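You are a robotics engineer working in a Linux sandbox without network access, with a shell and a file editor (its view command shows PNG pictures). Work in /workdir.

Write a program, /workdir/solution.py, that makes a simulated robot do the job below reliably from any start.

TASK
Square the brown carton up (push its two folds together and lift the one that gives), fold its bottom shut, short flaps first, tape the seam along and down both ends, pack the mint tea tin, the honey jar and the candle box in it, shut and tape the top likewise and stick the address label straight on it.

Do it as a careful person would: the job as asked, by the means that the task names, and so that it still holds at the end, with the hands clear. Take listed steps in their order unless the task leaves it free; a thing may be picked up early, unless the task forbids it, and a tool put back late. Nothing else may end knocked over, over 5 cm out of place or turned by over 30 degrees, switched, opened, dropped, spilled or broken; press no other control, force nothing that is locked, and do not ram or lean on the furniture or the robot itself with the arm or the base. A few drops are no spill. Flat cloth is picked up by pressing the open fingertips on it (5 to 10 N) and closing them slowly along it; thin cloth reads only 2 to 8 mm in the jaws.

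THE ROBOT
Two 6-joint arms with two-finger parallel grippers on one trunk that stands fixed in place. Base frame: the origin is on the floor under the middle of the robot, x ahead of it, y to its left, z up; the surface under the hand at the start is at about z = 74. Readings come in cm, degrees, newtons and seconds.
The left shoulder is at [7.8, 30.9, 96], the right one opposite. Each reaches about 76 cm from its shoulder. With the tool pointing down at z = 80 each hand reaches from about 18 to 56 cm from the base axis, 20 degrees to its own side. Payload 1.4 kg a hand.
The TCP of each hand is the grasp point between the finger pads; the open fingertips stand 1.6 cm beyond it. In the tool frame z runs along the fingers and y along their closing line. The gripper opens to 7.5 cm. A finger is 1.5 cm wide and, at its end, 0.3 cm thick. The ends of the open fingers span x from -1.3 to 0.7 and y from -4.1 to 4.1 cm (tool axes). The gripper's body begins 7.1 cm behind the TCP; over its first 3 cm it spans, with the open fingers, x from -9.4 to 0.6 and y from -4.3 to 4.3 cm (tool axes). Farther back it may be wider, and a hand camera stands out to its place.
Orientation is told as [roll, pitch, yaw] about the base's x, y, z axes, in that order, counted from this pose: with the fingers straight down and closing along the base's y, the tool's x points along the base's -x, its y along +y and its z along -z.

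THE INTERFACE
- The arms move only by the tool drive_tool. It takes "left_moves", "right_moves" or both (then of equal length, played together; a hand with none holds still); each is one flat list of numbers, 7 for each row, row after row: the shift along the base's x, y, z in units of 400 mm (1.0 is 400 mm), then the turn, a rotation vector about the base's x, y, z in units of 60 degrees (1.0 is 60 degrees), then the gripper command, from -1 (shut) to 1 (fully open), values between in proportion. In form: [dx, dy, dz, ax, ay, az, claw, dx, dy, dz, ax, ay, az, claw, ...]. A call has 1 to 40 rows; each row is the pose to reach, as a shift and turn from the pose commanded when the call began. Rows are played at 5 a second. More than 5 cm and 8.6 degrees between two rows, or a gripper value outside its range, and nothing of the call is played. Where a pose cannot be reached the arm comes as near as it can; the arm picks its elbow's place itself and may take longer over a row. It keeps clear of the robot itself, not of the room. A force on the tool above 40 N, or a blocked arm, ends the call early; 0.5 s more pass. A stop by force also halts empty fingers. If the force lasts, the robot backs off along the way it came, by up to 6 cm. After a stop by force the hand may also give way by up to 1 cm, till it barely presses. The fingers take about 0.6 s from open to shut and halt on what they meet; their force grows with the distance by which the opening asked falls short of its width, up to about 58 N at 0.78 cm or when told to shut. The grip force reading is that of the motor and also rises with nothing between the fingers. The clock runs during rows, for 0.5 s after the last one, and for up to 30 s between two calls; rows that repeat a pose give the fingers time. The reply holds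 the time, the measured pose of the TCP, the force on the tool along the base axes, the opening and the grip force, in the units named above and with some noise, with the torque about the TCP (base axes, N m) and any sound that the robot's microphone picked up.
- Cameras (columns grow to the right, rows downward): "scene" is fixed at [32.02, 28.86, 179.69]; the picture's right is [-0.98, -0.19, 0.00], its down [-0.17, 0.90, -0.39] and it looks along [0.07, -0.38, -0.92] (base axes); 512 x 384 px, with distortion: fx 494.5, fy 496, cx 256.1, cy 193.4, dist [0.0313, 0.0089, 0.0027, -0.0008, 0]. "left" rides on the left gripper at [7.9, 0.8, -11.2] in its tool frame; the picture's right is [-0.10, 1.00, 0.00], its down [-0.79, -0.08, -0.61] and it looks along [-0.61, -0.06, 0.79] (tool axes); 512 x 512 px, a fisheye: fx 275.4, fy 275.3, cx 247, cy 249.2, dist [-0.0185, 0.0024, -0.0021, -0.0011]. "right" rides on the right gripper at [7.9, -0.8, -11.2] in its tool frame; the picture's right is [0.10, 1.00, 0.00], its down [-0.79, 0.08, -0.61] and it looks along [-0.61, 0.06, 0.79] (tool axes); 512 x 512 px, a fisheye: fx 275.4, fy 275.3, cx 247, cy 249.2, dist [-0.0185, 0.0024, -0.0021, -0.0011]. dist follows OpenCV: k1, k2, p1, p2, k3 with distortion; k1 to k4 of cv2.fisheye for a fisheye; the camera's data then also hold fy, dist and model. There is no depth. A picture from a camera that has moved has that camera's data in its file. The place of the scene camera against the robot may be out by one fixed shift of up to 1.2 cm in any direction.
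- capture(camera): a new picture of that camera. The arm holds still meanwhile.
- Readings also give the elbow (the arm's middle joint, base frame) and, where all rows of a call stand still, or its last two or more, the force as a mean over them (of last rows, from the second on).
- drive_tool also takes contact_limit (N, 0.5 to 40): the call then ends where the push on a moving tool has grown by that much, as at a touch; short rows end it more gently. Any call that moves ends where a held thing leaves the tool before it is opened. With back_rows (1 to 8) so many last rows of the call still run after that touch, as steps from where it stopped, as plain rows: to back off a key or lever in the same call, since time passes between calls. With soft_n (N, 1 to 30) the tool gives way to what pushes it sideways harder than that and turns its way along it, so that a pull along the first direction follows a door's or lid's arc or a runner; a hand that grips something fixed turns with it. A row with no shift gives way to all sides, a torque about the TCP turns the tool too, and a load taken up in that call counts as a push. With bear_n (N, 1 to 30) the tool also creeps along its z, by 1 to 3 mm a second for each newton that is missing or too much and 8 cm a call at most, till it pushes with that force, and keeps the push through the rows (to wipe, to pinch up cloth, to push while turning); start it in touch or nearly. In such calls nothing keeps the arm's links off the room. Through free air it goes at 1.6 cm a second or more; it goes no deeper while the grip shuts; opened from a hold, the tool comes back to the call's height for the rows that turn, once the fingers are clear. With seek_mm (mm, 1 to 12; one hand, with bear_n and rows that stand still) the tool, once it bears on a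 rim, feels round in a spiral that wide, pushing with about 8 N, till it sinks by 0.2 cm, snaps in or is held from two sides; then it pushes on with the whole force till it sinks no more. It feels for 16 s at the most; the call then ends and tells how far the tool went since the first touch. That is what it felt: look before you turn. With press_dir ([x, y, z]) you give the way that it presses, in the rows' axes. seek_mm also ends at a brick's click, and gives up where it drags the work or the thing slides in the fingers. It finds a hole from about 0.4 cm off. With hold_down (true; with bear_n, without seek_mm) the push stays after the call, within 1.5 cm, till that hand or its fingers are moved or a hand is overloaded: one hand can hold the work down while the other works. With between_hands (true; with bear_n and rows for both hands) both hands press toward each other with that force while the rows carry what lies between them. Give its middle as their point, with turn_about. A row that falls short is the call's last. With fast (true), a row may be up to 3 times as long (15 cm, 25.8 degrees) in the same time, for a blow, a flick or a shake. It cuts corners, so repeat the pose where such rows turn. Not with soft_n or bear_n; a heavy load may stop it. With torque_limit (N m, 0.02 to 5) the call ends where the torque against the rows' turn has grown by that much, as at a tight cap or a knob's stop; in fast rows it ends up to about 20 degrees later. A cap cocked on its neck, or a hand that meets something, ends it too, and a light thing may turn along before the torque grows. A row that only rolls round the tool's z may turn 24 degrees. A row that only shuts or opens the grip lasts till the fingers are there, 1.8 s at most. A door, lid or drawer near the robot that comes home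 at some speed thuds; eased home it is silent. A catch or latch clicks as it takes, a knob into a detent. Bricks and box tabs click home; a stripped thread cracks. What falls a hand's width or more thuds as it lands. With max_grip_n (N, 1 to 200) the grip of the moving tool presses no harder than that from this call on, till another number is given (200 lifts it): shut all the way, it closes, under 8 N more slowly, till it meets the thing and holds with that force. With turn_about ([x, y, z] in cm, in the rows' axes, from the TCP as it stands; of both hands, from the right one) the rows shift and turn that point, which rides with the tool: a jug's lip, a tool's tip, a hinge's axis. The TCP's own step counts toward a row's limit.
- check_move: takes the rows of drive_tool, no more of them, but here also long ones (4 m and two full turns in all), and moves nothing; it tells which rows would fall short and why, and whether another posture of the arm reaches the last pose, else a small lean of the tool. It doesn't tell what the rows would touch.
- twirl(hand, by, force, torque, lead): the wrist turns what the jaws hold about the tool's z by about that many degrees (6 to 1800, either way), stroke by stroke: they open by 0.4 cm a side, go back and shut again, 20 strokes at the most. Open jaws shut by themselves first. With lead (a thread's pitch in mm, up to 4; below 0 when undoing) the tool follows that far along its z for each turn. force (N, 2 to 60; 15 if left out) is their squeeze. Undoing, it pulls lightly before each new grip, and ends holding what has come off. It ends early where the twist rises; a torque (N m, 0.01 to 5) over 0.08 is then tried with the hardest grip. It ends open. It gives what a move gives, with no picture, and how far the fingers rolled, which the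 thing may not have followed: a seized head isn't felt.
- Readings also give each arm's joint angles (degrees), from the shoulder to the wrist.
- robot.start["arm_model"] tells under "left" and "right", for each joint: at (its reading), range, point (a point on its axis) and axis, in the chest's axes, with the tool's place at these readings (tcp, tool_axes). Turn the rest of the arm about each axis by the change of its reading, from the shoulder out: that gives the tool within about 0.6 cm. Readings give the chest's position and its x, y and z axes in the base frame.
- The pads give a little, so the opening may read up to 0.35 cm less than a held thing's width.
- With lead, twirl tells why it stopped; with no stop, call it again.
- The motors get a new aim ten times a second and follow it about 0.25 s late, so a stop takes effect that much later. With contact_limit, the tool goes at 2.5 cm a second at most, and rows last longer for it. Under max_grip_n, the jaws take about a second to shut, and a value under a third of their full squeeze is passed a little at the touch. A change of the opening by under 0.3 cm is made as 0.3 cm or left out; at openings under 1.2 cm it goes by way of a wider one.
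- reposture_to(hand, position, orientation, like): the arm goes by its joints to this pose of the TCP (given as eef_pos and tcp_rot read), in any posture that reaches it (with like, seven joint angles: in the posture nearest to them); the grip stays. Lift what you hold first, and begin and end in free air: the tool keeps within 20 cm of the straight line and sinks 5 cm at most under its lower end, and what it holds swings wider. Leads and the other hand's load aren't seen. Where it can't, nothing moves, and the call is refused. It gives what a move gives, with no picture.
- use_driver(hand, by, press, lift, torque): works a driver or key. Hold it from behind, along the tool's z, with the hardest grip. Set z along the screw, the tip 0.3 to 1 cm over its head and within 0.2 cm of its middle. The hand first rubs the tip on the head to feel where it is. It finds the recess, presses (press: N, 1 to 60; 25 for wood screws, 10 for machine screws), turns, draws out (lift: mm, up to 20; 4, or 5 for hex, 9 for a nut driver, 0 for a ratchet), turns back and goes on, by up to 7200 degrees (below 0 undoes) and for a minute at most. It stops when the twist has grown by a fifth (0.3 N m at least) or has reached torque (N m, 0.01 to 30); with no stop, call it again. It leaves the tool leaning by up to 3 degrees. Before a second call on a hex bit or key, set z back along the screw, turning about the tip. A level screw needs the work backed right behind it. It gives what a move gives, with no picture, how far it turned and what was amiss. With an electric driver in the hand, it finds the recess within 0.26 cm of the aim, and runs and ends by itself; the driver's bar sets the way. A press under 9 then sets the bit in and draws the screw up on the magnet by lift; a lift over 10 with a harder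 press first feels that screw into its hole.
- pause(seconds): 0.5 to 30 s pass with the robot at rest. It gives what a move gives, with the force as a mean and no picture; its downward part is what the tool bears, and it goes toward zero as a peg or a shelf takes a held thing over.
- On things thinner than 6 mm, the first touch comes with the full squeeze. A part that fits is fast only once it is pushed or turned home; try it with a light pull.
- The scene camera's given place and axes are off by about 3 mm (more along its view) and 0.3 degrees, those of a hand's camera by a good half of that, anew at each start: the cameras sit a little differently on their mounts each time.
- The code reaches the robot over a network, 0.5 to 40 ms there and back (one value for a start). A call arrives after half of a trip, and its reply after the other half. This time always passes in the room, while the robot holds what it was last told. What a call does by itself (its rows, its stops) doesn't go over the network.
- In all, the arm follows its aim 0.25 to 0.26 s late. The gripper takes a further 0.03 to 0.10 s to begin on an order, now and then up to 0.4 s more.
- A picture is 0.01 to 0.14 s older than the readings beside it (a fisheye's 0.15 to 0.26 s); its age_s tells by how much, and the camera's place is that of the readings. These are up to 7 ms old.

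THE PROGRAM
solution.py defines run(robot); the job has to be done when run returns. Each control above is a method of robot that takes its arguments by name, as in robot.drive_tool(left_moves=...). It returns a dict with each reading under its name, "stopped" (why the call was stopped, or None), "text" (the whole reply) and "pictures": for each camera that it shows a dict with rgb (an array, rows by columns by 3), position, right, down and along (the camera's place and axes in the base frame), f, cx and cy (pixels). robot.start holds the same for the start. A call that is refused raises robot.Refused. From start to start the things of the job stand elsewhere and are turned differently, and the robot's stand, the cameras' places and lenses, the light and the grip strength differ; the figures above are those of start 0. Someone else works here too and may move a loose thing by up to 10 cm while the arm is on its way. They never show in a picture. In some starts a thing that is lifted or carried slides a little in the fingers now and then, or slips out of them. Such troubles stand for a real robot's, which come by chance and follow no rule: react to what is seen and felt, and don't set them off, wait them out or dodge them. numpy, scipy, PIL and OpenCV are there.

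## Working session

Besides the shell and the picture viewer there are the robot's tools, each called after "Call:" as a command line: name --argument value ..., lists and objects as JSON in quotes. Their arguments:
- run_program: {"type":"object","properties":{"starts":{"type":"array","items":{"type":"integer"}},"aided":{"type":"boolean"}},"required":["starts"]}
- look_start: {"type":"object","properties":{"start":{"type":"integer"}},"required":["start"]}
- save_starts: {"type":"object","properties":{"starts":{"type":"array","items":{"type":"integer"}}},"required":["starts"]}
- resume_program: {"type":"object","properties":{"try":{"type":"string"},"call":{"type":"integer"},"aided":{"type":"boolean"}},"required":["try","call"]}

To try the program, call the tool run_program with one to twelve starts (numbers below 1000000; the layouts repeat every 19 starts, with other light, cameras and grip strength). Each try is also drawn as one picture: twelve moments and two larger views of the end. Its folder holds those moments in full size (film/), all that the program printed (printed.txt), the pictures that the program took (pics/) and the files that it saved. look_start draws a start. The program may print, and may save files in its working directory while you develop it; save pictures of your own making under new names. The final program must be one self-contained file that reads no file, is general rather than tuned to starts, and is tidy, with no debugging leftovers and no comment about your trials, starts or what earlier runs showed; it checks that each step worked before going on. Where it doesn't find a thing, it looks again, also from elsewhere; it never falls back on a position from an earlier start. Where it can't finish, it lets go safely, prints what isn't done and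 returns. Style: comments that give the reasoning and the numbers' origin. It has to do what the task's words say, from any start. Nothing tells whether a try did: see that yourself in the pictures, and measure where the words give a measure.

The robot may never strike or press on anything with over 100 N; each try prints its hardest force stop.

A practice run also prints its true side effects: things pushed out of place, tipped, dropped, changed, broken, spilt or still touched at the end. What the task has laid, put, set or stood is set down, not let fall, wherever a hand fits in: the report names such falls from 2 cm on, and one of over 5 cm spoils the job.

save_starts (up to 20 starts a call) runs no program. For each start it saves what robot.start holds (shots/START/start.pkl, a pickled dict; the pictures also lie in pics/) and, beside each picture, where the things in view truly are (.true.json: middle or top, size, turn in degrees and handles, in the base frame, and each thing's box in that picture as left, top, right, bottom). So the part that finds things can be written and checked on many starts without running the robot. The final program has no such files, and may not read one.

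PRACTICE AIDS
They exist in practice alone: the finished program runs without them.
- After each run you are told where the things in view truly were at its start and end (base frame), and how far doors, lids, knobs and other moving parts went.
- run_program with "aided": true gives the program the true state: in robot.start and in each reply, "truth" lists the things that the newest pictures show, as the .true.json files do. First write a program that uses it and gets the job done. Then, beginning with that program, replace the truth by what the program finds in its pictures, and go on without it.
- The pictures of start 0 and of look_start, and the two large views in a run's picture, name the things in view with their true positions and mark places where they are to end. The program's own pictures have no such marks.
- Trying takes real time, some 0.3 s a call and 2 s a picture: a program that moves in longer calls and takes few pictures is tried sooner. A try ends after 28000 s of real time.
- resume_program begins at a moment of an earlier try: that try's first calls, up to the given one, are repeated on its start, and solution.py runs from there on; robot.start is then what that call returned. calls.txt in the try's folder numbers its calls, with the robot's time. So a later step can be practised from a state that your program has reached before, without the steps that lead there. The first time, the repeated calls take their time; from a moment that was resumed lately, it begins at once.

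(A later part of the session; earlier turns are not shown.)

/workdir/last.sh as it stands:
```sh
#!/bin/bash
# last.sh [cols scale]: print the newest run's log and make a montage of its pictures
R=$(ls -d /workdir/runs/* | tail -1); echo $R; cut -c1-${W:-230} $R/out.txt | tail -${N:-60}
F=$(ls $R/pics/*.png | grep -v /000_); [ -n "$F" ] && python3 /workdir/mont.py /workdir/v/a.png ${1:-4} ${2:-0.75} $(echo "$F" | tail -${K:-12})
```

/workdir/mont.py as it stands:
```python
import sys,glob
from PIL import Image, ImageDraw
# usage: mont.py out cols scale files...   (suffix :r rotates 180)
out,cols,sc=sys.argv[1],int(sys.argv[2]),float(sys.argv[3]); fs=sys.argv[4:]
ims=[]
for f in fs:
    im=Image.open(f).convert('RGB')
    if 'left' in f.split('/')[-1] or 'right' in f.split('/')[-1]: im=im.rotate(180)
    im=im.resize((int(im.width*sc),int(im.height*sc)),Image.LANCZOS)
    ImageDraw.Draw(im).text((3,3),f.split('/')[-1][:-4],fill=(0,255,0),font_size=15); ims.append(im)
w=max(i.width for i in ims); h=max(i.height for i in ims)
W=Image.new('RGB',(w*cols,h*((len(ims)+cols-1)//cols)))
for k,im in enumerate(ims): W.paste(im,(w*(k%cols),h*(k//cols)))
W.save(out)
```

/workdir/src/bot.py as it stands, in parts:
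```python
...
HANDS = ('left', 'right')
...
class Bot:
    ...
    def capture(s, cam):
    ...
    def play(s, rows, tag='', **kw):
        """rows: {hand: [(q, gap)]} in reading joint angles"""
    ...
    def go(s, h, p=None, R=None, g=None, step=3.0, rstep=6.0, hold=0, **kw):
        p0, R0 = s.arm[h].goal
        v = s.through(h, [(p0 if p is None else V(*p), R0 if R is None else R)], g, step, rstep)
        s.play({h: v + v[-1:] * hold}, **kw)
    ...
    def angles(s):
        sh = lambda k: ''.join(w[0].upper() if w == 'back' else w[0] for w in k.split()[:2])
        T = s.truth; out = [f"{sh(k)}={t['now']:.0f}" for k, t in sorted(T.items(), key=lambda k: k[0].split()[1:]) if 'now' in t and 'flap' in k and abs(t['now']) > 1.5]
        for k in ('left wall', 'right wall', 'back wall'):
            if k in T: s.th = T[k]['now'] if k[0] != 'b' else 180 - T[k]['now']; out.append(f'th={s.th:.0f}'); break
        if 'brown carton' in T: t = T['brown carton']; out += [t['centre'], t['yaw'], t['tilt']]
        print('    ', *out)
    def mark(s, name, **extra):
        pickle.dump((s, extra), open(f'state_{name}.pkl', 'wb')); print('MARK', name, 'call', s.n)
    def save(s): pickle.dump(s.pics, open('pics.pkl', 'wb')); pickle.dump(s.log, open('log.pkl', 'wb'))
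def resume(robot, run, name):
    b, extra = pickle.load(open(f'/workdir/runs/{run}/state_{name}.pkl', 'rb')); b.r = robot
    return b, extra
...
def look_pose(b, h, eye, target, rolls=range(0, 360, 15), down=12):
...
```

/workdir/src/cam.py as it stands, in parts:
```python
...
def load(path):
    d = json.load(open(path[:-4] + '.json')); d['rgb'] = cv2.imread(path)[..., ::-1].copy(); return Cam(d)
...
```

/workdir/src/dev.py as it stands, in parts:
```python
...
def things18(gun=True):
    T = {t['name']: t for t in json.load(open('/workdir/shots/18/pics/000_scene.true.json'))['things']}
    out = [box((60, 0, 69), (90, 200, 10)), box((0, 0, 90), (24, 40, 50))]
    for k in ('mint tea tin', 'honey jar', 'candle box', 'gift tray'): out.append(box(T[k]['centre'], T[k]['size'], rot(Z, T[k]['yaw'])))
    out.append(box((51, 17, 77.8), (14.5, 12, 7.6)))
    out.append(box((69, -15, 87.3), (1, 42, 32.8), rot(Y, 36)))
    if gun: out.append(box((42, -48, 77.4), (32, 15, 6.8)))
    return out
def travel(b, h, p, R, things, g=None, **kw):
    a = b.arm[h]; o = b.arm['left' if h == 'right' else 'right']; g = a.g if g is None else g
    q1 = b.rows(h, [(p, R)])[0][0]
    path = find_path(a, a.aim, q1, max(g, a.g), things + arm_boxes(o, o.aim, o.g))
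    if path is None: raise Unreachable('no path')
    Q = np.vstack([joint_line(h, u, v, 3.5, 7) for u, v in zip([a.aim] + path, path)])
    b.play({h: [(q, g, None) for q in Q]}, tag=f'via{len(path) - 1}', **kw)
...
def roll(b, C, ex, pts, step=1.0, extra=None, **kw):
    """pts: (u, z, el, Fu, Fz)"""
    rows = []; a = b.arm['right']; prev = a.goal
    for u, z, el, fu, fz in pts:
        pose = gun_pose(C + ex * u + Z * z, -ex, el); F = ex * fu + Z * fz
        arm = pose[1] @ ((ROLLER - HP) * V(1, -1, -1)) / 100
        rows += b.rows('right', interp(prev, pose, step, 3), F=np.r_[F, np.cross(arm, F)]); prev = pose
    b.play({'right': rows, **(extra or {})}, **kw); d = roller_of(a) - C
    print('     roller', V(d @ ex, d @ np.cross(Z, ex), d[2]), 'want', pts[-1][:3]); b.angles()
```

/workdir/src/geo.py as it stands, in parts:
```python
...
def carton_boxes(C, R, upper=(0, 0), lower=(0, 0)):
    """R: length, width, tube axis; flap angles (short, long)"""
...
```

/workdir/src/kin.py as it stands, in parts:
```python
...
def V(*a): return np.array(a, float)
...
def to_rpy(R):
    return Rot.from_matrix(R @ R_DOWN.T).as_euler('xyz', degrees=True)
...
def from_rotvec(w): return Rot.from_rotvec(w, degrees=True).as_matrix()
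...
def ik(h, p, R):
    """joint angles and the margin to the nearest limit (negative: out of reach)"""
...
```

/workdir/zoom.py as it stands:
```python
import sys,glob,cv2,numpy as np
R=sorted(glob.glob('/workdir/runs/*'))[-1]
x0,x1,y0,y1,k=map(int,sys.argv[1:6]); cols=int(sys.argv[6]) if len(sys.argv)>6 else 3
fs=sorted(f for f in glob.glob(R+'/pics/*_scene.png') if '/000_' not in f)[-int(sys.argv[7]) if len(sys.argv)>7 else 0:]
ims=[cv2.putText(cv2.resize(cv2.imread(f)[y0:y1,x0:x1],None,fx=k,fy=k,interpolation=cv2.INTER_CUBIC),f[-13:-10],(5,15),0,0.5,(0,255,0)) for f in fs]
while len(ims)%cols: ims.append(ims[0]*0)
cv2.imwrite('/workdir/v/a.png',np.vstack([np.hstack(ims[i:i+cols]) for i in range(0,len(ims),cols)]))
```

```bash
cd /workdir && K=6 N=54 ./last.sh 3 1.0 | grep -v '^\['; python3 zoom.py 260 440 130 260 4 2 4
```

```text
/workdir/runs/040_start18
--- 115 7
     roller [14.58  0.06  0.95] want (14.5, 1.0, 115)
   !! None ['heard: rip']
     roller [12.16 -0.32  0.76] want (12.5, 1.0, 115)
   !! None ['heard: rip']
     roller [12.02 -0.43  4.17] want (12.5, 4.5, 115)
     roller [14.13 -0.1   4.15] want (14.5, 4.5, 115)
--- 135 4
     roller [14.28 -0.09  0.75] want (14.5, 1.0, 135)
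   !! None ['heard: snap, rip']
     roller [12.41 -0.15  1.18] want (12.5, 1.0, 135)
   !! None ['heard: rip']
     roller [12.35 -0.06  4.47] want (12.5, 4.5, 135)
     roller [14.42  0.07  4.57] want (14.5, 4.5, 135)
--- 150 4
     roller [14.4  -0.17  0.93] want (14.5, 1.0, 150)
   !! None ['heard: rip']
     roller [12.73 -0.02  0.95] want (12.5, 1.0, 150)
     roller [12.67  0.13  4.39] want (12.5, 4.5, 150)
     roller [14.44  0.17  4.67] want (14.5, 4.5, 150)
--- 150 7
     roller [14.34 -0.04  1.27] want (14.5, 1.0, 150)
     roller [12.63 -0.2   1.03] want (12.5, 1.0, 150)
   !! None ['heard: rip']
     roller [12.52 -0.24  4.47] want (12.5, 4.5, 150)
     roller [14.43  0.    4.7 ] want (14.5, 4.5, 150)
     lb=99 fb=90 Bb=90 rb=95 Bt=2 th=88 [30.4, -15.9, 86.4] -64.0 90
```

View /workdir/v/a.png

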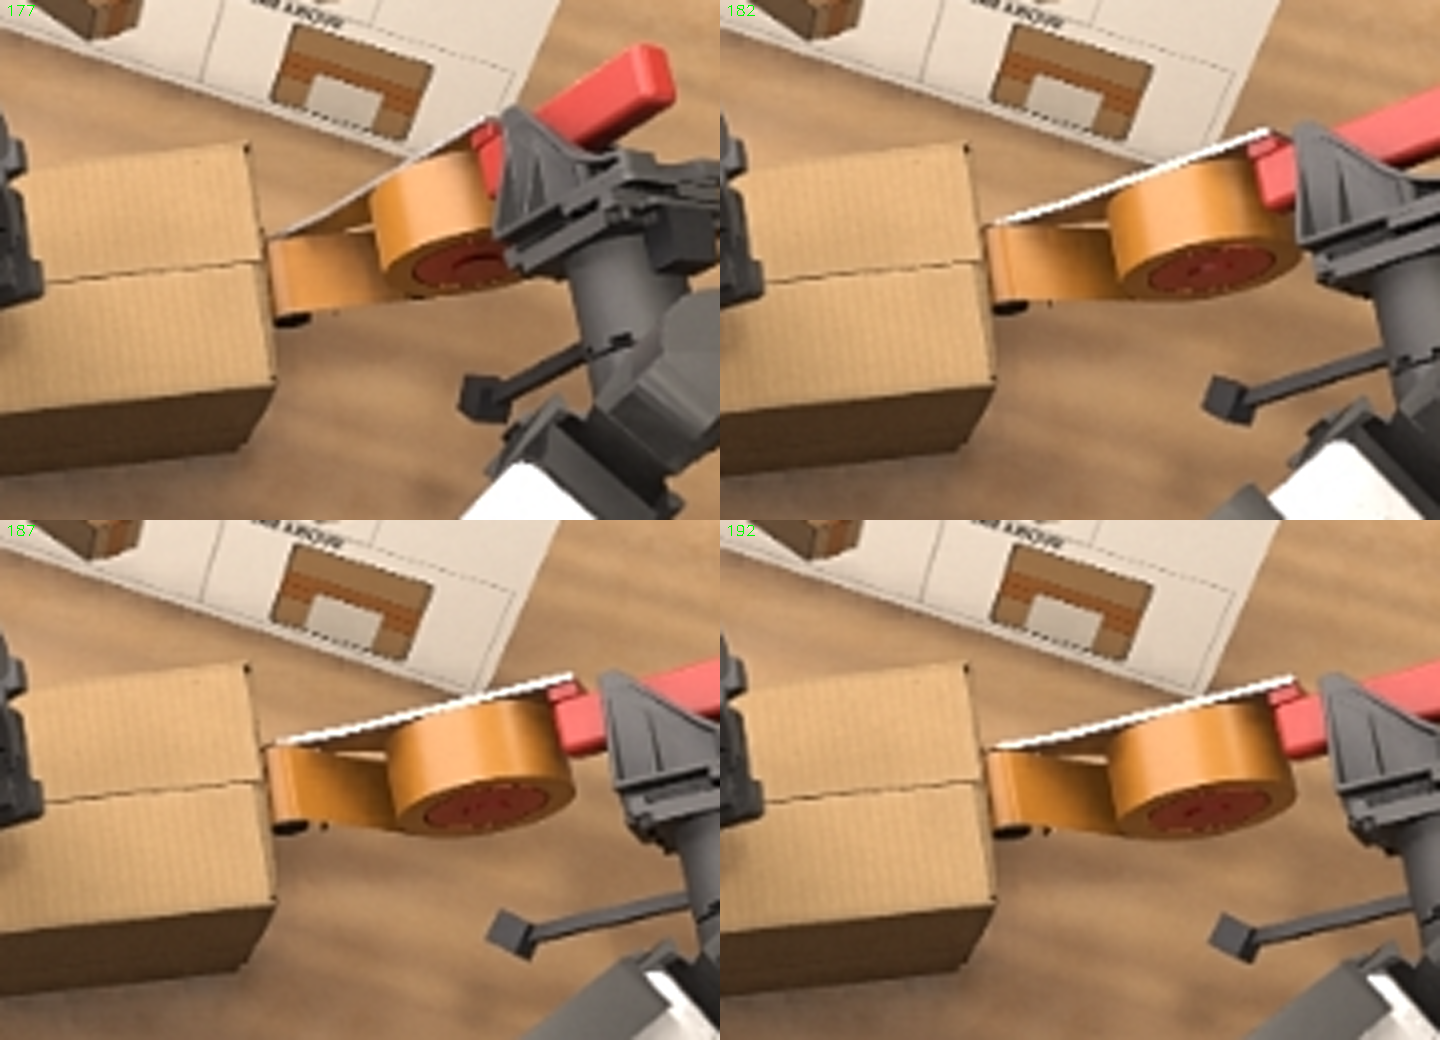

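```bash
cd /workdir && ls runs | tail -3 && cut -c1-150 runs/040_start18/out.txt | head -24; tail -30 runs/040_start18/calls.txt | cut -c1-160
```

```text
038_start18
039_start18
040_start18
--- 115 7
[128]  r 49.3 -35.9 103.8 e 0.0 -0.0 -0.0 r -0 -0 -0 F -4 3 -5 gap 2.17
     roller [14.58  0.06  0.95] want (14.5, 1.0, 115)
[129]  r 48.4 -34.1 103.8 e -0.0 0.0 -0.5 r 1 1 0 F 6 -9 -4 gap 2.17
   !! None ['heard: rip']
     roller [12.16 -0.32  0.76] want (12.5, 1.0, 115)
[130]  r 48.4 -34.1 107.3 e -0.2 0.0 -0.6 r 1 1 0 F 3 -7 -9 gap 2.17
   !! None ['heard: rip']
     roller [12.02 -0.43  4.17] want (12.5, 4.5, 115)
[132]  r 49.3 -35.9 107.3 e -0.1 0.1 -0.5 r 1 1 -0 F -3 3 -6 gap 2.17
     roller [14.13 -0.1   4.15] want (14.5, 4.5, 115)
--- 135 4
[133]  r 51.4 -40.3 98.9 e -0.0 0.0 -0.5 r 0 1 -0 F -2 3 -3 gap 2.17
     roller [14.28 -0.09  0.75] want (14.5, 1.0, 135)
[134]  r 50.5 -38.5 98.9 e -0.0 -0.2 -0.2 r 1 1 -0 F 5 -8 -5 gap 2.17
   !! None ['heard: snap, rip']
     roller [12.41 -0.15  1.18] want (12.5, 1.0, 135)
[135]  r 50.5 -38.5 102.4 e -0.0 -0.1 -0.3 r 1 1 -0 F 2 -6 -9 gap 2.17
   !! None ['heard: rip']
     roller [12.35 -0.06  4.47] want (12.5, 4.5, 135)
[137]  r 51.4 -40.3 102.4 e -0.0 -0.0 -0.1 r 1 0 -0 F -4 5 -4 gap 2.17
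     roller [14.42  0.07  4.57] want (14.5, 4.5, 135)
--- 150 4
[138]  r 52.5 -42.5 94.3 e -0.1 -0.1 -0.4 r 1 1 -0 F -2 3 -2 gap 2.17
118 262.7 s drive_tool
119 262.7 s capture
120 264.7 s drive_tool
121 266.6 s drive_tool
122 266.6 s capture
123 272.3 s drive_tool
124 273.5 s drive_tool
125 273.5 s capture
126 274.4 s drive_tool
127 274.4 s capture
128 276.1 s drive_tool
129 278.2 s drive_tool
130 279.9 s drive_tool
131 279.9 s capture
132 281.4 s drive_tool
133 283.9 s drive_tool
134 285.6 s drive_tool
135 287.3 s drive_tool
136 287.4 s capture
137 288.5 s drive_tool
138 290.8 s drive_tool
139 292.5 s drive_tool
140 294.3 s drive_tool
141 294.3 s capture
142 295.2 s drive_tool
143 296.5 s drive_tool
144 298.4 s drive_tool
145 300.2 s drive_tool
146 300.2 s capture
147 301.3 s drive_tool
```

```bash
cd /workdir && cat > src/exp.py <<'E'
from dev import *
def run(robot):
    b, e = resume(robot, '038_start18', 'top')
    try:
        T = things18(False); C, ex = e['C'], e['ex']; ey = np.cross(Z, ex); Rc = np.column_stack([ex, ey, Z]); K = carton_boxes(C, Rc, (90, 90))
        p, R = b.arm['left'].goal
        b.go('left', p + Z * 4 - ex * 1, step=1); b.angles(); b.angles = lambda: None
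        travel(b, 'left', *look_pose(b, 'left', (52, 14, 99), C + Z * 7 + ex * 3, down=25), T + K)
        for z in (7, 8, 9, 10, 11, 12, 14, 16):
            roll(b, C, ex, [(3.3, z, 95, 0, 0)], step=0.5)
            if z in (8, 10, 16): b.capture('left'); Bot.angles(b)
        b.mark('off', C=C, ex=ex)
        roll(b, C, ex, [(2, 7.5, 95, 0, 0)])
        for u, F in ((1, 1), (-1, 2), (-3, 3), (-5, 4)):
            roll(b, C, ex, [(u, 6.4, 95, 0, -F)], step=0.5)
        b.capture('scene')
        for el in (105, 115, 125, 135, 145):
            roll(b, C, ex, [(-5, 6.4, el, 0, -4)])
        b.capture('left'); b.capture('scene')
    finally: b.save()
E
```

```text
(no output)
```

Call:
resume_program --try "038_start18" --call 134 --aided true

```text
start 18: the program ran to its end; ended at 297 s after 13 calls; force stops 0; side effects: parcel gun is still touched; picture: runs/041_start18/film.png
truly, at the start (base frame, cm): brown carton middle [40.7, -8.1, 74.2], turned -85.0 degrees; mint tea tin middle [31.5, 24.4, 78.0], turned -90.0 degrees; brown carton inside top [36.5, -8.5, 81.8], turned -85.0 degrees; honey jar middle [31.5, 17.0, 77.8], turned -90.0 degrees; candle box middle [31.5, 9.6, 77.1], turned 0.0 degrees; address label middle [49.4, 17.0, 81.5], turned -90.0 degrees; brown carton front bottom flap middle [32.1, -8.8, 74.2], turned to 0.0 degrees (shut 90.0, open 0.0); brown carton left bottom flap middle [32.2, -5.3, 74.8], turned to 0.0 degrees (shut 90.0, open 0.0); brown carton left wall middle [40.4, -4.6, 74.8], turned to 2.0 degrees (shut 90.0, open 0.0); brown carton back bottom flap middle [33.3, -23.8, 75.1], turned to 0.0 degrees (shut 90.0, open 0.0); brown carton back wall middle [41.9, -23.1, 75.1], turned to 178.0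 degrees (shut 90.0, open 0.0); brown carton left top flap middle [48.7, -4.0, 74.8], turned to 0.0 degrees (shut 90.0, open 0.0); brown carton front top flap middle [49.3, -7.4, 74.2], turned to 0.0 degrees (shut 90.0, open 0.0); brown carton back top flap middle [50.5, -22.4, 75.1], turned to 0.0 degrees (shut 90.0, open 0.0); gift tray middle [31.5, 17.0, 74.7], turned -90.0 degrees; leaflet middle [69.0, -15.0, 87.3], turned -90.0 degrees
truly, at the end (base frame, cm): brown carton middle [30.4, -15.9, 86.4], turned -64.0 degrees; mint tea tin middle [31.5, 24.4, 78.0], turned -90.0 degrees; brown carton inside top [37.3, -12.6, 90.6], turned -64.0 degrees; honey jar middle [31.5, 17.0, 77.8], turned -90.0 degrees; candle box middle [31.5, 9.6, 77.1], turned 0.0 degrees; address label middle [49.4, 17.0, 81.5], turned -90.0 degrees; red tape gun middle [41.9, -21.6, 115.8], turned 122.0 degrees; brown carton left bottom flap middle [34.1, -6.3, 90.2], turned to 99.0 degrees (shut 90.0, open 0.0); brown carton back bottom flap middle [41.0, -11.5, 91.2], turned to 90.4 degrees (shut 90.0, open 0.0); brown carton back wall middle [44.5, -9.9, 86.4], turned to 92.6 degrees (shut 90.0, open 0.0); brown carton left wall middle [32.6, -2.8, 86.4], turned to 87.4 degrees (shut 90.0, open 0.0); brown carton front bottom flap middle [33.8, -14.3, 91.2], turned to 90.5 degrees (shut 90.0, open 0.0); brown carton right bottom flap middle [40.7, -19.5, 90.5], turned to 95.1 degrees (shut 90.0, open 0.0); brown carton left top flap middle [32.6, -2.9, 78.2], turned to 1.3 degrees (shut 90.0, open 0.0); brown carton back top flap middle [44.4, -9.9, 77.8], turned to 2.1 degrees (shut 90.0, open 0.0); label feeder middle [52.0, 17.0, 77.7], turned -90.0 degrees
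truly, parts that move: brown carton front bottom flap turns from 90 (shut) to 0 (open) degrees: 0 at the start, 0 to 90.5 on the way, 90.5 at the end; brown carton left bottom flap turns from 90 (shut) to 0 (open) degrees: 0 at the start, 0 to 99 on the way, 99 at the end; brown carton left wall turns from 90 (shut) to 0 (open) degrees: 2 at the start, 2 to 87.4 on the way, 87.4 at the end; brown carton back bottom flap turns from 90 (shut) to 0 (open) degrees: 0 at the start, 0 to 90.4 on the way, 90.4 at the end; brown carton back wall turns from 90 (shut) to 0 (open) degrees: 178 at the start, 92.6 to 178 on the way, 92.6 at the end; brown carton left top flap turns from 90 (shut) to 0 (open) degrees: 0 at the start, 0 to 1.3 on the way, 1.3 at the end; brown carton front top flap turns from 90 (shut) to 0 (open) degrees: 0 at the start, 0 to 1.5 on the way, 1.5 at the end; brown carton back top flap turns from 90 (shut) to 0 (open) degrees: 0 at the start, 0 to 2.3 on the way, 2.1 at the end
EXC
wall 25
```

```bash
cd /workdir && K=6 N=64 ./last.sh 3 1.0 | grep -v '^\['
```

```text
/workdir/runs/041_start18
     lb=99 fb=90 Bb=90 Bt=2 th=87 [30.4, -15.9, 86.4] -64.0 90
     roller [3.41 0.29 6.83] want (3.3, 7, 95)
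     roller [3.53 0.4  8.08] want (3.3, 8, 95)
     lb=99 Bb=90 fb=90 Bt=2 th=87 [30.4, -15.9, 86.4] -64.0 90
     roller [3.52 0.3  9.07] want (3.3, 9, 95)
     roller [ 3.55  0.38 10.17] want (3.3, 10, 95)
     lb=99 Bb=90 fb=90 Bt=2 th=87 [30.4, -15.9, 86.4] -64.0 90
     roller [ 3.59  0.45 11.17] want (3.3, 11, 95)
     roller [ 3.53  0.5  12.19] want (3.3, 12, 95)
     roller [ 3.55  0.41 14.33] want (3.3, 14, 95)
   !! None ['heard: snap']
     roller [ 3.49  0.35 16.26] want (3.3, 16, 95)
     lb=99 Bb=90 fb=90 Bt=2 th=87 [30.4, -15.9, 86.4] -64.0 90
Traceback (most recent call last):
  File "solution.py", line 6, in run
    try: exp.run(robot)
         ~~~~~~~^^^^^^^
  File "/workdir/src/exp.py", line 12, in run
    b.mark('off', C=C, ex=ex)
    ~~~~~~^^^^^^^^^^^^^^^^^^^
  File "/workdir/src/bot.py", line 132, in mark
    pickle.dump((s, extra), open(f'state_{name}.pkl', 'wb')); print('MARK', name, 'call', s.n)
    ~~~~~~~~~~~^^^^^^^^^^^^^^^^^^^^^^^^^^^^^^^^^^^^^^^^^^^^^
AttributeError: Can't get local object 'run.<locals>.<lambda>'
```

View /workdir/v/a.png

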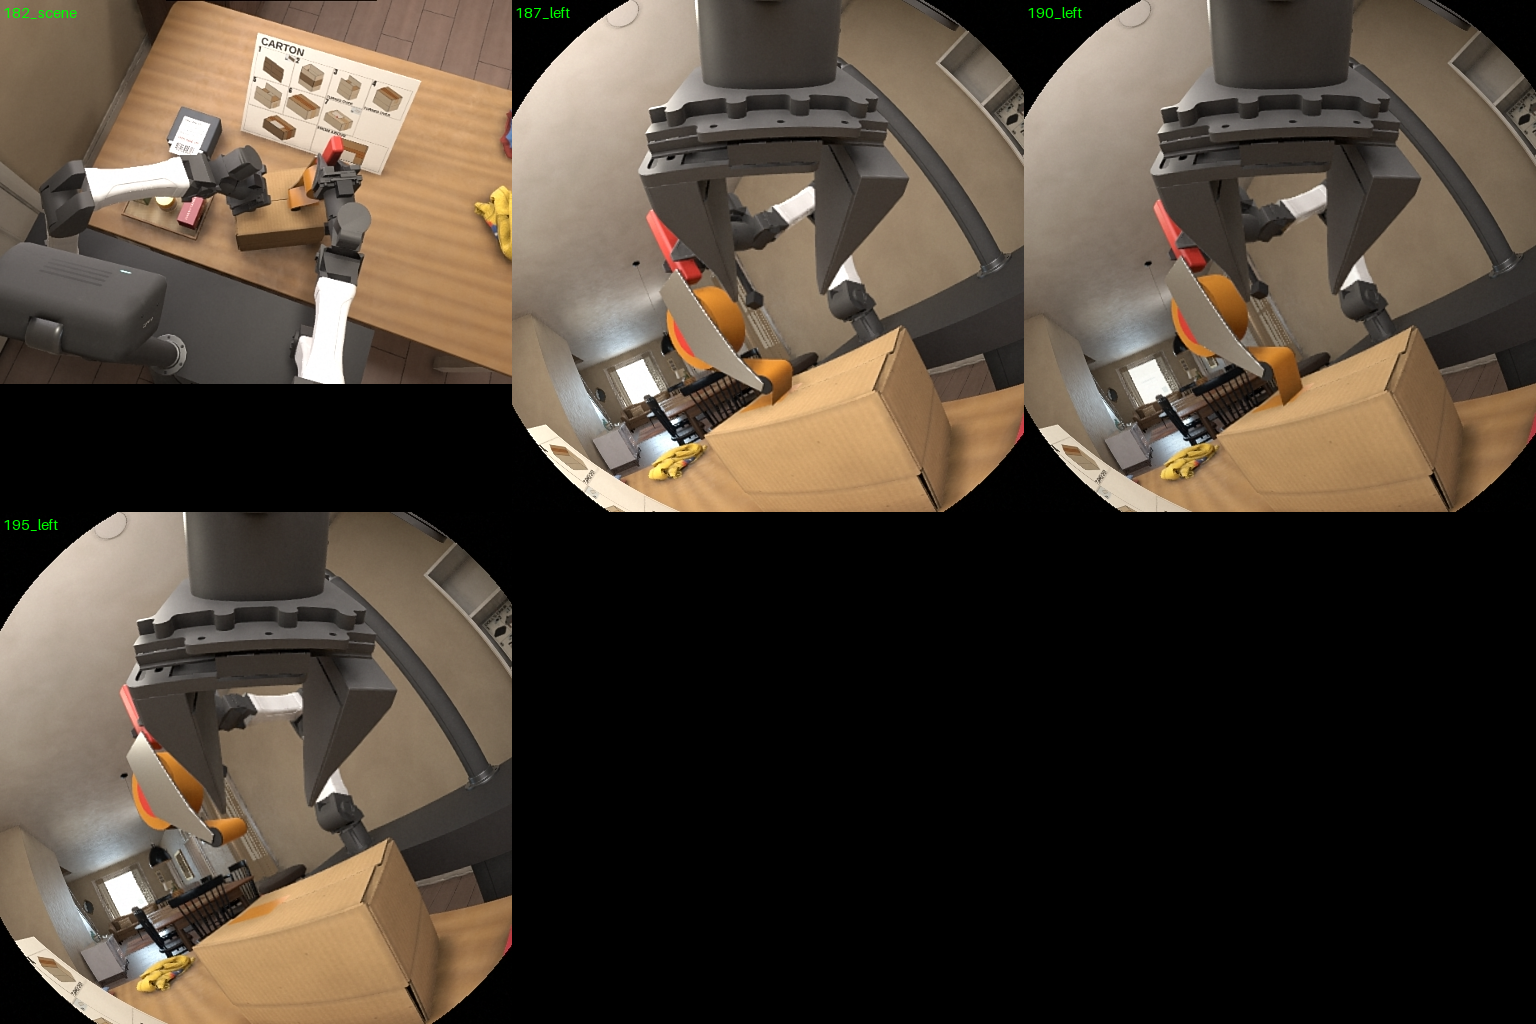

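```bash
cd /workdir && sed -i "s/print('     roller', V(d @ ex, d @ np.cross(Z, ex), d\[2\]), 'want', pts\[-1\]\[:3\]); b.angles()/print('     roller', V(d @ ex, d @ np.cross(Z, ex), d[2]), 'want', pts[-1])/" src/dev.py && cat > src/exp.py <<'E'
from dev import *
def run(robot):
    b, e = resume(robot, '038_start18', 'top')
    try:
        T = things18(False); C, ex = e['C'], e['ex']; ey = np.cross(Z, ex); Rc = np.column_stack([ex, ey, Z]); K = carton_boxes(C, Rc, (90, 90))
        p, R = b.arm['left'].goal
        b.go('left', p + Z * 4 - ex * 1, step=1); b.angles()
        travel(b, 'left', *look_pose(b, 'left', (54, 10, 99), C + Z * 7 + ex * 0, down=30), T + K)
        for u, el in ((3, 105), (2, 115), (1, 125), (0, 132), (-1, 139), (-2, 146), (-3, 153), (-4, 160)):
            roll(b, C, ex, [(u, 6.4, el, 0, -5)])
            if el in (132, 146, 160): b.capture('left'); b.capture('scene')
        b.angles()
    finally: b.save()
E
```

```text
(no output)
```

Call:
resume_program --try "038_start18" --call 134 --aided true

```text
start 18: the program ran to its end; ended at 284 s after 1 calls; force stops 0; side effects: parcel gun is still touched; picture: runs/042_start18/film.png
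truly, at the start (base frame, cm): brown carton middle [40.7, -8.1, 74.2], turned -85.0 degrees; mint tea tin middle [31.5, 24.4, 78.0], turned -90.0 degrees; brown carton inside top [36.5, -8.5, 81.8], turned -85.0 degrees; honey jar middle [31.5, 17.0, 77.8], turned -90.0 degrees; candle box middle [31.5, 9.6, 77.1], turned 0.0 degrees; address label middle [49.4, 17.0, 81.5], turned -90.0 degrees; brown carton front bottom flap middle [32.1, -8.8, 74.2], turned to 0.0 degrees (shut 90.0, open 0.0); brown carton left bottom flap middle [32.2, -5.3, 74.8], turned to 0.0 degrees (shut 90.0, open 0.0); brown carton left wall middle [40.4, -4.6, 74.8], turned to 2.0 degrees (shut 90.0, open 0.0); brown carton back bottom flap middle [33.3, -23.8, 75.1], turned to 0.0 degrees (shut 90.0, open 0.0); brown carton back wall middle [41.9, -23.1, 75.1], turned to 178.0 degrees (shut 90.0, open 0.0); brown carton left top flap middle [48.7, -4.0, 74.8], turned to 0.0 degrees (shut 90.0, open 0.0); brown carton front top flap middle [49.3, -7.4, 74.2], turned to 0.0 degrees (shut 90.0, open 0.0); brown carton back top flap middle [50.5, -22.4, 75.1], turned to 0.0 degrees (shut 90.0, open 0.0); gift tray middle [31.5, 17.0, 74.7], turned -90.0 degrees; leaflet middle [69.0, -15.0, 87.3], turned -90.0 degrees
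truly, at the end (base frame, cm): brown carton middle [30.4, -15.9, 86.4], turned -64.0 degrees; mint tea tin middle [31.5, 24.4, 78.0], turned -90.0 degrees; brown carton inside top [37.3, -12.6, 90.6], turned -64.0 degrees; honey jar middle [31.5, 17.0, 77.8], turned -90.0 degrees; candle box middle [31.5, 9.6, 77.1], turned 0.0 degrees; address label middle [49.4, 17.0, 81.5], turned -90.0 degrees; brown carton left bottom flap middle [34.1, -6.3, 90.2], turned to 99.0 degrees (shut 90.0, open 0.0); red tape gun middle [41.3, -21.7, 106.1], turned 126.0 degrees; brown carton front bottom flap middle [33.8, -14.3, 91.2], turned to 90.5 degrees (shut 90.0, open 0.0); brown carton left wall middle [32.6, -2.8, 86.4], turned to 87.4 degrees (shut 90.0, open 0.0); brown carton back bottom flap middle [41.0, -11.5, 91.2], turned to 90.4 degrees (shut 90.0, open 0.0); brown carton back wall middle [44.5, -9.9, 86.4], turned to 92.6 degrees (shut 90.0, open 0.0); brown carton left top flap middle [32.6, -2.9, 78.2], turned to 1.3 degrees (shut 90.0, open 0.0); brown carton front top flap middle [30.4, -15.9, 77.8], turned to 1.5 degrees (shut 90.0, open 0.0); brown carton right wall middle [42.3, -23.0, 86.4], turned to 87.4 degrees (shut 90.0, open 0.0); brown carton back top flap middle [44.3, -9.9, 77.8], turned to 2.3 degrees (shut 90.0, open 0.0)
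truly, parts that move: brown carton front bottom flap turns from 90 (shut) to 0 (open) degrees: 0 at the start, 0 to 90.5 on the way, 90.5 at the end; brown carton left bottom flap turns from 90 (shut) to 0 (open) degrees: 0 at the start, 0 to 99 on the way, 99 at the end; brown carton left wall turns from 90 (shut) to 0 (open) degrees: 2 at the start, 2 to 87.4 on the way, 87.4 at the end; brown carton back bottom flap turns from 90 (shut) to 0 (open) degrees: 0 at the start, 0 to 90.4 on the way, 90.4 at the end; brown carton back wall turns from 90 (shut) to 0 (open) degrees: 178 at the start, 92.6 to 178 on the way, 92.6 at the end; brown carton left top flap turns from 90 (shut) to 0 (open) degrees: 0 at the start, 0 to 1.3 on the way, 1.3 at the end; brown carton front top flap turns from 90 (shut) to 0 (open) degrees: 0 at the start, 0 to 1.5 on the way, 1.5 at the end; brown carton back top flap turns from 90 (shut) to 0 (open) degrees: 0 at the start, 0 to 2.3 on the way, 2.3 at the end
EXC
wall 4
```

```bash
cd /workdir && K=6 N=64 ./last.sh 3 1.0 | grep -v '^\['
```

```text
/workdir/runs/042_start18
     lb=99 fb=90 Bb=90 Bt=2 th=87 [30.4, -15.9, 86.4] -64.0 90
Traceback (most recent call last):
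  File "solution.py", line 6, in run
    try: exp.run(robot)
         ~~~~~~~^^^^^^^
  File "/workdir/src/exp.py", line 8, in run
    travel(b, 'left', *look_pose(b, 'left', (54, 10, 99), C + Z * 7 + ex * 0, down=30), T + K)
    ~~~~~~^^^^^^^^^^^^^^^^^^^^^^^^^^^^^^^^^^^^^^^^^^^^^^^^^^^^^^^^^^^^^^^^^^^^^^^^^^^^^^^^^^^^
  File "/workdir/src/dev.py", line 14, in travel
    q1 = b.rows(h, [(p, R)])[0][0]
         ~~~~~~^^^^^^^^^^^^^
  File "/workdir/src/bot.py", line 106, in rows
    if m < 0: raise Unreachable(f'{h} cannot reach {p} {to_rpy(R)} q={q}')
              ^^^^^^^^^^^^^^^^^^^^^^^^^^^^^^^^^^^^^^^^^^^^^^^^^^^^^^^^^^^^
bot.Unreachable: left cannot reach [41.83  4.08 96.67] [ 78.76  -4.58 152.79] q=[ 12.7   49.75  72.97 107.8   17.71 133.19]
```

View /workdir/v/a.png

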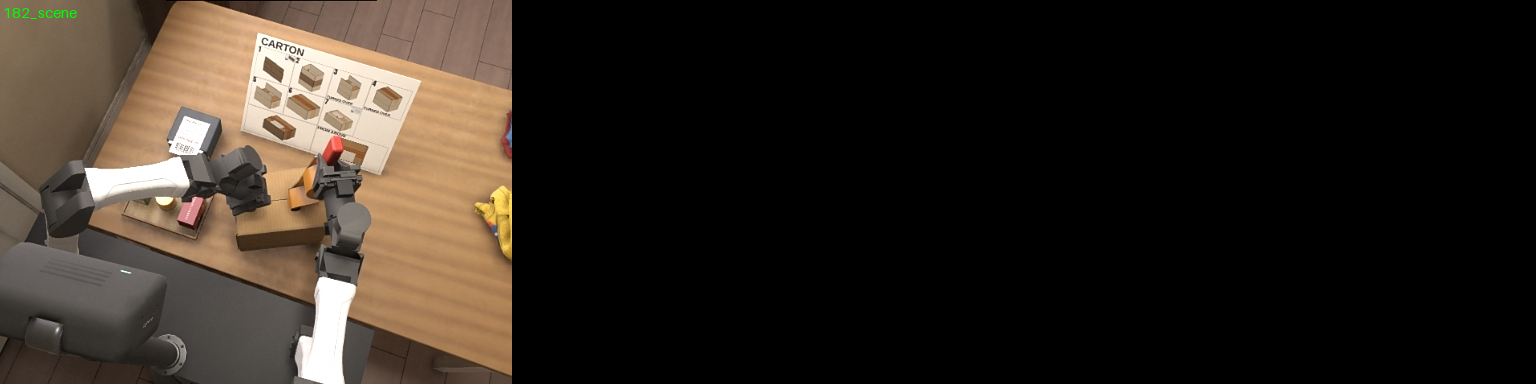

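```bash
cd /workdir && cat > dry.py <<'E'
"""Runs src/exp.py against a robot that simply obeys, to catch errors and unreachable poses."""
import sys, os, json, pickle, copy; sys.path.insert(0, '/workdir/src'); os.makedirs('/tmp/dry', exist_ok=True); os.chdir('/tmp/dry')
import bot; from bot import *
class Fake:
    class Refused(Exception): pass
    def __init__(s): s.start = pickle.load(open('/workdir/shots/18/start.pkl', 'rb')); s.b = None
    def truth(s): return [dict(t, name=t['name']) for t in s.b.truth.values()]
    def drive_tool(s, **k):
        r = {x: v for x, v in s.b.last.items() if x != 'pictures'}; r.update(text='', stopped=None, truth=s.truth())
        for h in HANDS:
            if h + '_moves' in k:
                m = V(*k[h + '_moves'][-7:]); p, R = s.b.arm[h].cmd; p, R = p + m[:3] * 40, from_rotvec(m[3:6] * 60) @ R
                r[h + '_eef_pos'], r[h + '_tcp_rot'], r[h + '_joint angles'], r[h + '_finger_gap'] = list(p), list(to_rpy(R)), list(np.insert(ik(h, p, R)[0], 2, 0)), round((m[6] + 1) * 3.75, 2)
        return r
    def capture(s, camera): return dict(pictures=s.start['pictures'], truth=s.truth())
    def pause(s, seconds): return s.b.last
f = Fake(); play = Bot.play; cap = Bot.capture
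def p2(s, *a, **k): f.b = s; return play(s, *a, **k)
def c2(s, *a, **k): f.b = s; return cap(s, *a, **k)
Bot.play, Bot.capture = p2, c2
import exp, io, contextlib, traceback
o = io.StringIO()
with contextlib.redirect_stdout(o):
    try: exp.run(f); print('DRY OK')
    except Exception: traceback.print_exc(file=o, limit=-3)
L = o.getvalue().split('\n')
print('\n'.join(l[:200] for l in L if '-v' in sys.argv or not l.startswith(('[', '     '))))
E
sed -i 's/(54, 10, 99), C + Z \* 7 + ex \* 0, down=30/(52, 14, 99), C + Z * 7 + ex * 3, down=25/' src/exp.py && python3 dry.py
```

```text
   !! None ['']
   !! None ['']
   !! None ['']
   !! None ['']
   !! None ['']
   !! None ['']
   !! None ['']
   !! None ['']
   !! None ['']
Traceback (most recent call last):
  File "/workdir/src/exp.py", line 10, in run
    roll(b, C, ex, [(u, 6.4, el, 0, -5)])
    ~~~~^^^^^^^^^^^^^^^^^^^^^^^^^^^^^^^^^
  File "/workdir/src/dev.py", line 123, in roll
    rows += b.rows('right', interp(prev, pose, step, 3), F=np.r_[F, np.cross(arm, F)]); prev = pose
  File "/workdir/src/bot.py", line 106, in rows
    if m < 0: raise Unreachable(f'{h} cannot reach {p} {to_rpy(R)} q={q}')
bot.Unreachable: right cannot reach [ 44.84 -26.79  97.16] [ 90.   -22.33 -64.  ] q=[-17.54   5.02 162.02 -87.05  49.33  69.13]
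```

```bash
cd /workdir && sed -i "s/r.update(text='',/r.update(text='clock',/" dry.py && sed -i 's/, (-3, 153), (-4, 160))/, (-3, 153))/; s/(132, 146, 160)/(132, 146, 153)/' src/exp.py && python3 dry.py
```

```text
DRY OK
```

Call:
resume_program --try "038_start18" --call 134 --aided true

```text
start 18: the program ran to its end; ended at 296 s after 15 calls; force stops 0; side effects: parcel gun is still touched; picture: runs/043_start18/film.png
truly, at the start (base frame, cm): brown carton middle [40.7, -8.1, 74.2], turned -85.0 degrees; mint tea tin middle [31.5, 24.4, 78.0], turned -90.0 degrees; brown carton inside top [36.5, -8.5, 81.8], turned -85.0 degrees; honey jar middle [31.5, 17.0, 77.8], turned -90.0 degrees; candle box middle [31.5, 9.6, 77.1], turned 0.0 degrees; address label middle [49.4, 17.0, 81.5], turned -90.0 degrees; brown carton front bottom flap middle [32.1, -8.8, 74.2], turned to 0.0 degrees (shut 90.0, open 0.0); brown carton left bottom flap middle [32.2, -5.3, 74.8], turned to 0.0 degrees (shut 90.0, open 0.0); brown carton left wall middle [40.4, -4.6, 74.8], turned to 2.0 degrees (shut 90.0, open 0.0); brown carton back bottom flap middle [33.3, -23.8, 75.1], turned to 0.0 degrees (shut 90.0, open 0.0); brown carton back wall middle [41.9, -23.1, 75.1], turned to 178.0 degrees (shut 90.0, open 0.0); brown carton left top flap middle [48.7, -4.0, 74.8], turned to 0.0 degrees (shut 90.0, open 0.0); brown carton front top flap middle [49.3, -7.4, 74.2], turned to 0.0 degrees (shut 90.0, open 0.0); brown carton back top flap middle [50.5, -22.4, 75.1], turned to 0.0 degrees (shut 90.0, open 0.0); gift tray middle [31.5, 17.0, 74.7], turned -90.0 degrees; leaflet middle [69.0, -15.0, 87.3], turned -90.0 degrees
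truly, at the end (base frame, cm): brown carton middle [30.9, -15.7, 86.4], turned -64.0 degrees; mint tea tin middle [31.5, 24.4, 78.0], turned -90.0 degrees; brown carton inside top [37.8, -12.3, 90.6], turned -64.0 degrees; honey jar middle [31.5, 17.0, 77.8], turned -90.0 degrees; candle box middle [31.5, 9.6, 77.1], turned 0.0 degrees; address label middle [49.4, 17.0, 81.5], turned -90.0 degrees; red tape gun middle [44.9, -25.9, 99.6], turned 103.0 degrees; brown carton left bottom flap middle [34.6, -6.0, 90.2], turned to 99.0 degrees (shut 90.0, open 0.0); brown carton right bottom flap middle [41.3, -19.2, 90.5], turned to 95.1 degrees (shut 90.0, open 0.0); brown carton back bottom flap middle [41.6, -11.2, 91.2], turned to 90.4 degrees (shut 90.0, open 0.0); brown carton left wall middle [33.1, -2.5, 86.4], turned to 87.4 degrees (shut 90.0, open 0.0); brown carton back wall middle [45.0, -9.6, 86.4], turned to 92.6 degrees (shut 90.0, open 0.0); brown carton front bottom flap middle [34.4, -14.0, 91.2], turned to 90.5 degrees (shut 90.0, open 0.0); brown carton left top flap middle [33.2, -2.6, 78.1], turned to 1.3 degrees (shut 90.0, open 0.0); brown carton back top flap middle [44.6, -9.8, 77.8], turned to 6.5 degrees (shut 90.0, open 0.0); brown carton right top flap middle [42.8, -22.7, 78.1], turned to -0.0 degrees (shut 90.0, open 0.0)
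truly, parts that move: brown carton front bottom flap turns from 90 (shut) to 0 (open) degrees: 0 at the start, 0 to 90.5 on the way, 90.5 at the end; brown carton left bottom flap turns from 90 (shut) to 0 (open) degrees: 0 at the start, 0 to 99 on the way, 99 at the end; brown carton left wall turns from 90 (shut) to 0 (open) degrees: 2 at the start, 2 to 87.4 on the way, 87.4 at the end; brown carton back bottom flap turns from 90 (shut) to 0 (open) degrees: 0 at the start, 0 to 90.4 on the way, 90.4 at the end; brown carton back wall turns from 90 (shut) to 0 (open) degrees: 178 at the start, 92.6 to 178 on the way, 92.6 at the end; brown carton left top flap turns from 90 (shut) to 0 (open) degrees: 0 at the start, 0 to 1.3 on the way, 1.3 at the end; brown carton front top flap turns from 90 (shut) to 0 (open) degrees: 0 at the start, 0 to 1.5 on the way, 1.5 at the end; brown carton back top flap turns from 90 (shut) to 0 (open) degrees: 0 at the start, 0 to 6.5 on the way, 6.5 at the end
wall 28
```

```bash
cd /workdir && K=6 N=64 ./last.sh 3 1.0 | grep -v '^\['
```

```text
/workdir/runs/043_start18
     lb=99 fb=90 Bb=90 Bt=2 th=87 [30.4, -15.9, 86.4] -64.0 90
   !! None ['heard: rip']
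     roller [3.71 0.18 6.4 ] want (3, 6.4, 105, 0, -5)
     roller [3.21 0.41 6.44] want (2, 6.4, 115, 0, -5)
     roller [2.83 0.81 6.46] want (1, 6.4, 125, 0, -5)
   !! None ['heard: rip']
     roller [1.5  0.93 6.52] want (0, 6.4, 132, 0, -5)
     roller [1.24 1.51 6.62] want (-1, 6.4, 139, 0, -5)
     roller [1.17 2.41 7.39] want (-2, 6.4, 146, 0, -5)
     roller [1.04 3.3  8.34] want (-3, 6.4, 153, 0, -5)
     lb=99 rb=95 Bb=90 fb=90 Bt=6 th=87 [30.9, -15.7, 86.4] -64.0 90
```

View /workdir/v/a.png

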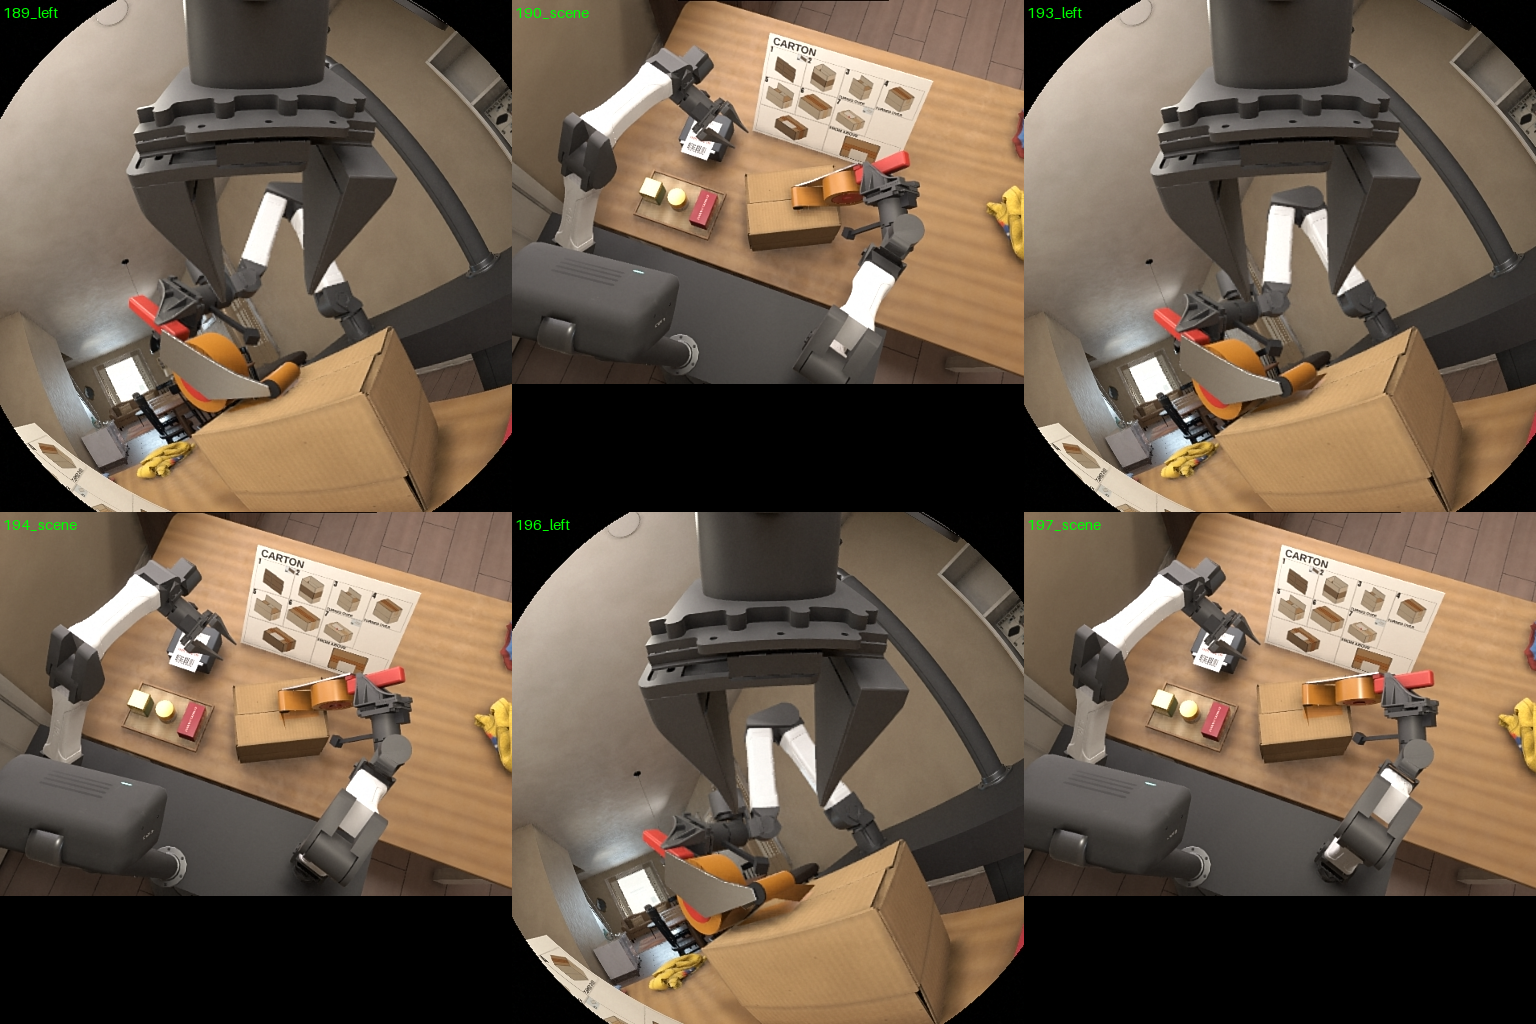

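```bash
cd /workdir && ls runs/039_start18/film | head -20; python3 - <<'E'
import cv2,glob
fs=sorted(glob.glob('/workdir/runs/039_start18/film/*.png')); im=cv2.imread('/workdir/runs/039_start18/film.png'); print(im.shape)
cv2.imwrite('/workdir/v/a.png',im[-620:])
E
```

```text
00_274s.png
01_274s.png
02_282s.png
03_282s.png
04_287s.png
05_287s.png
06_295s.png
07_295s.png
08_302s.png
09_302s.png
10_302s.png
11_302s.png
(1000, 1280, 3)
```

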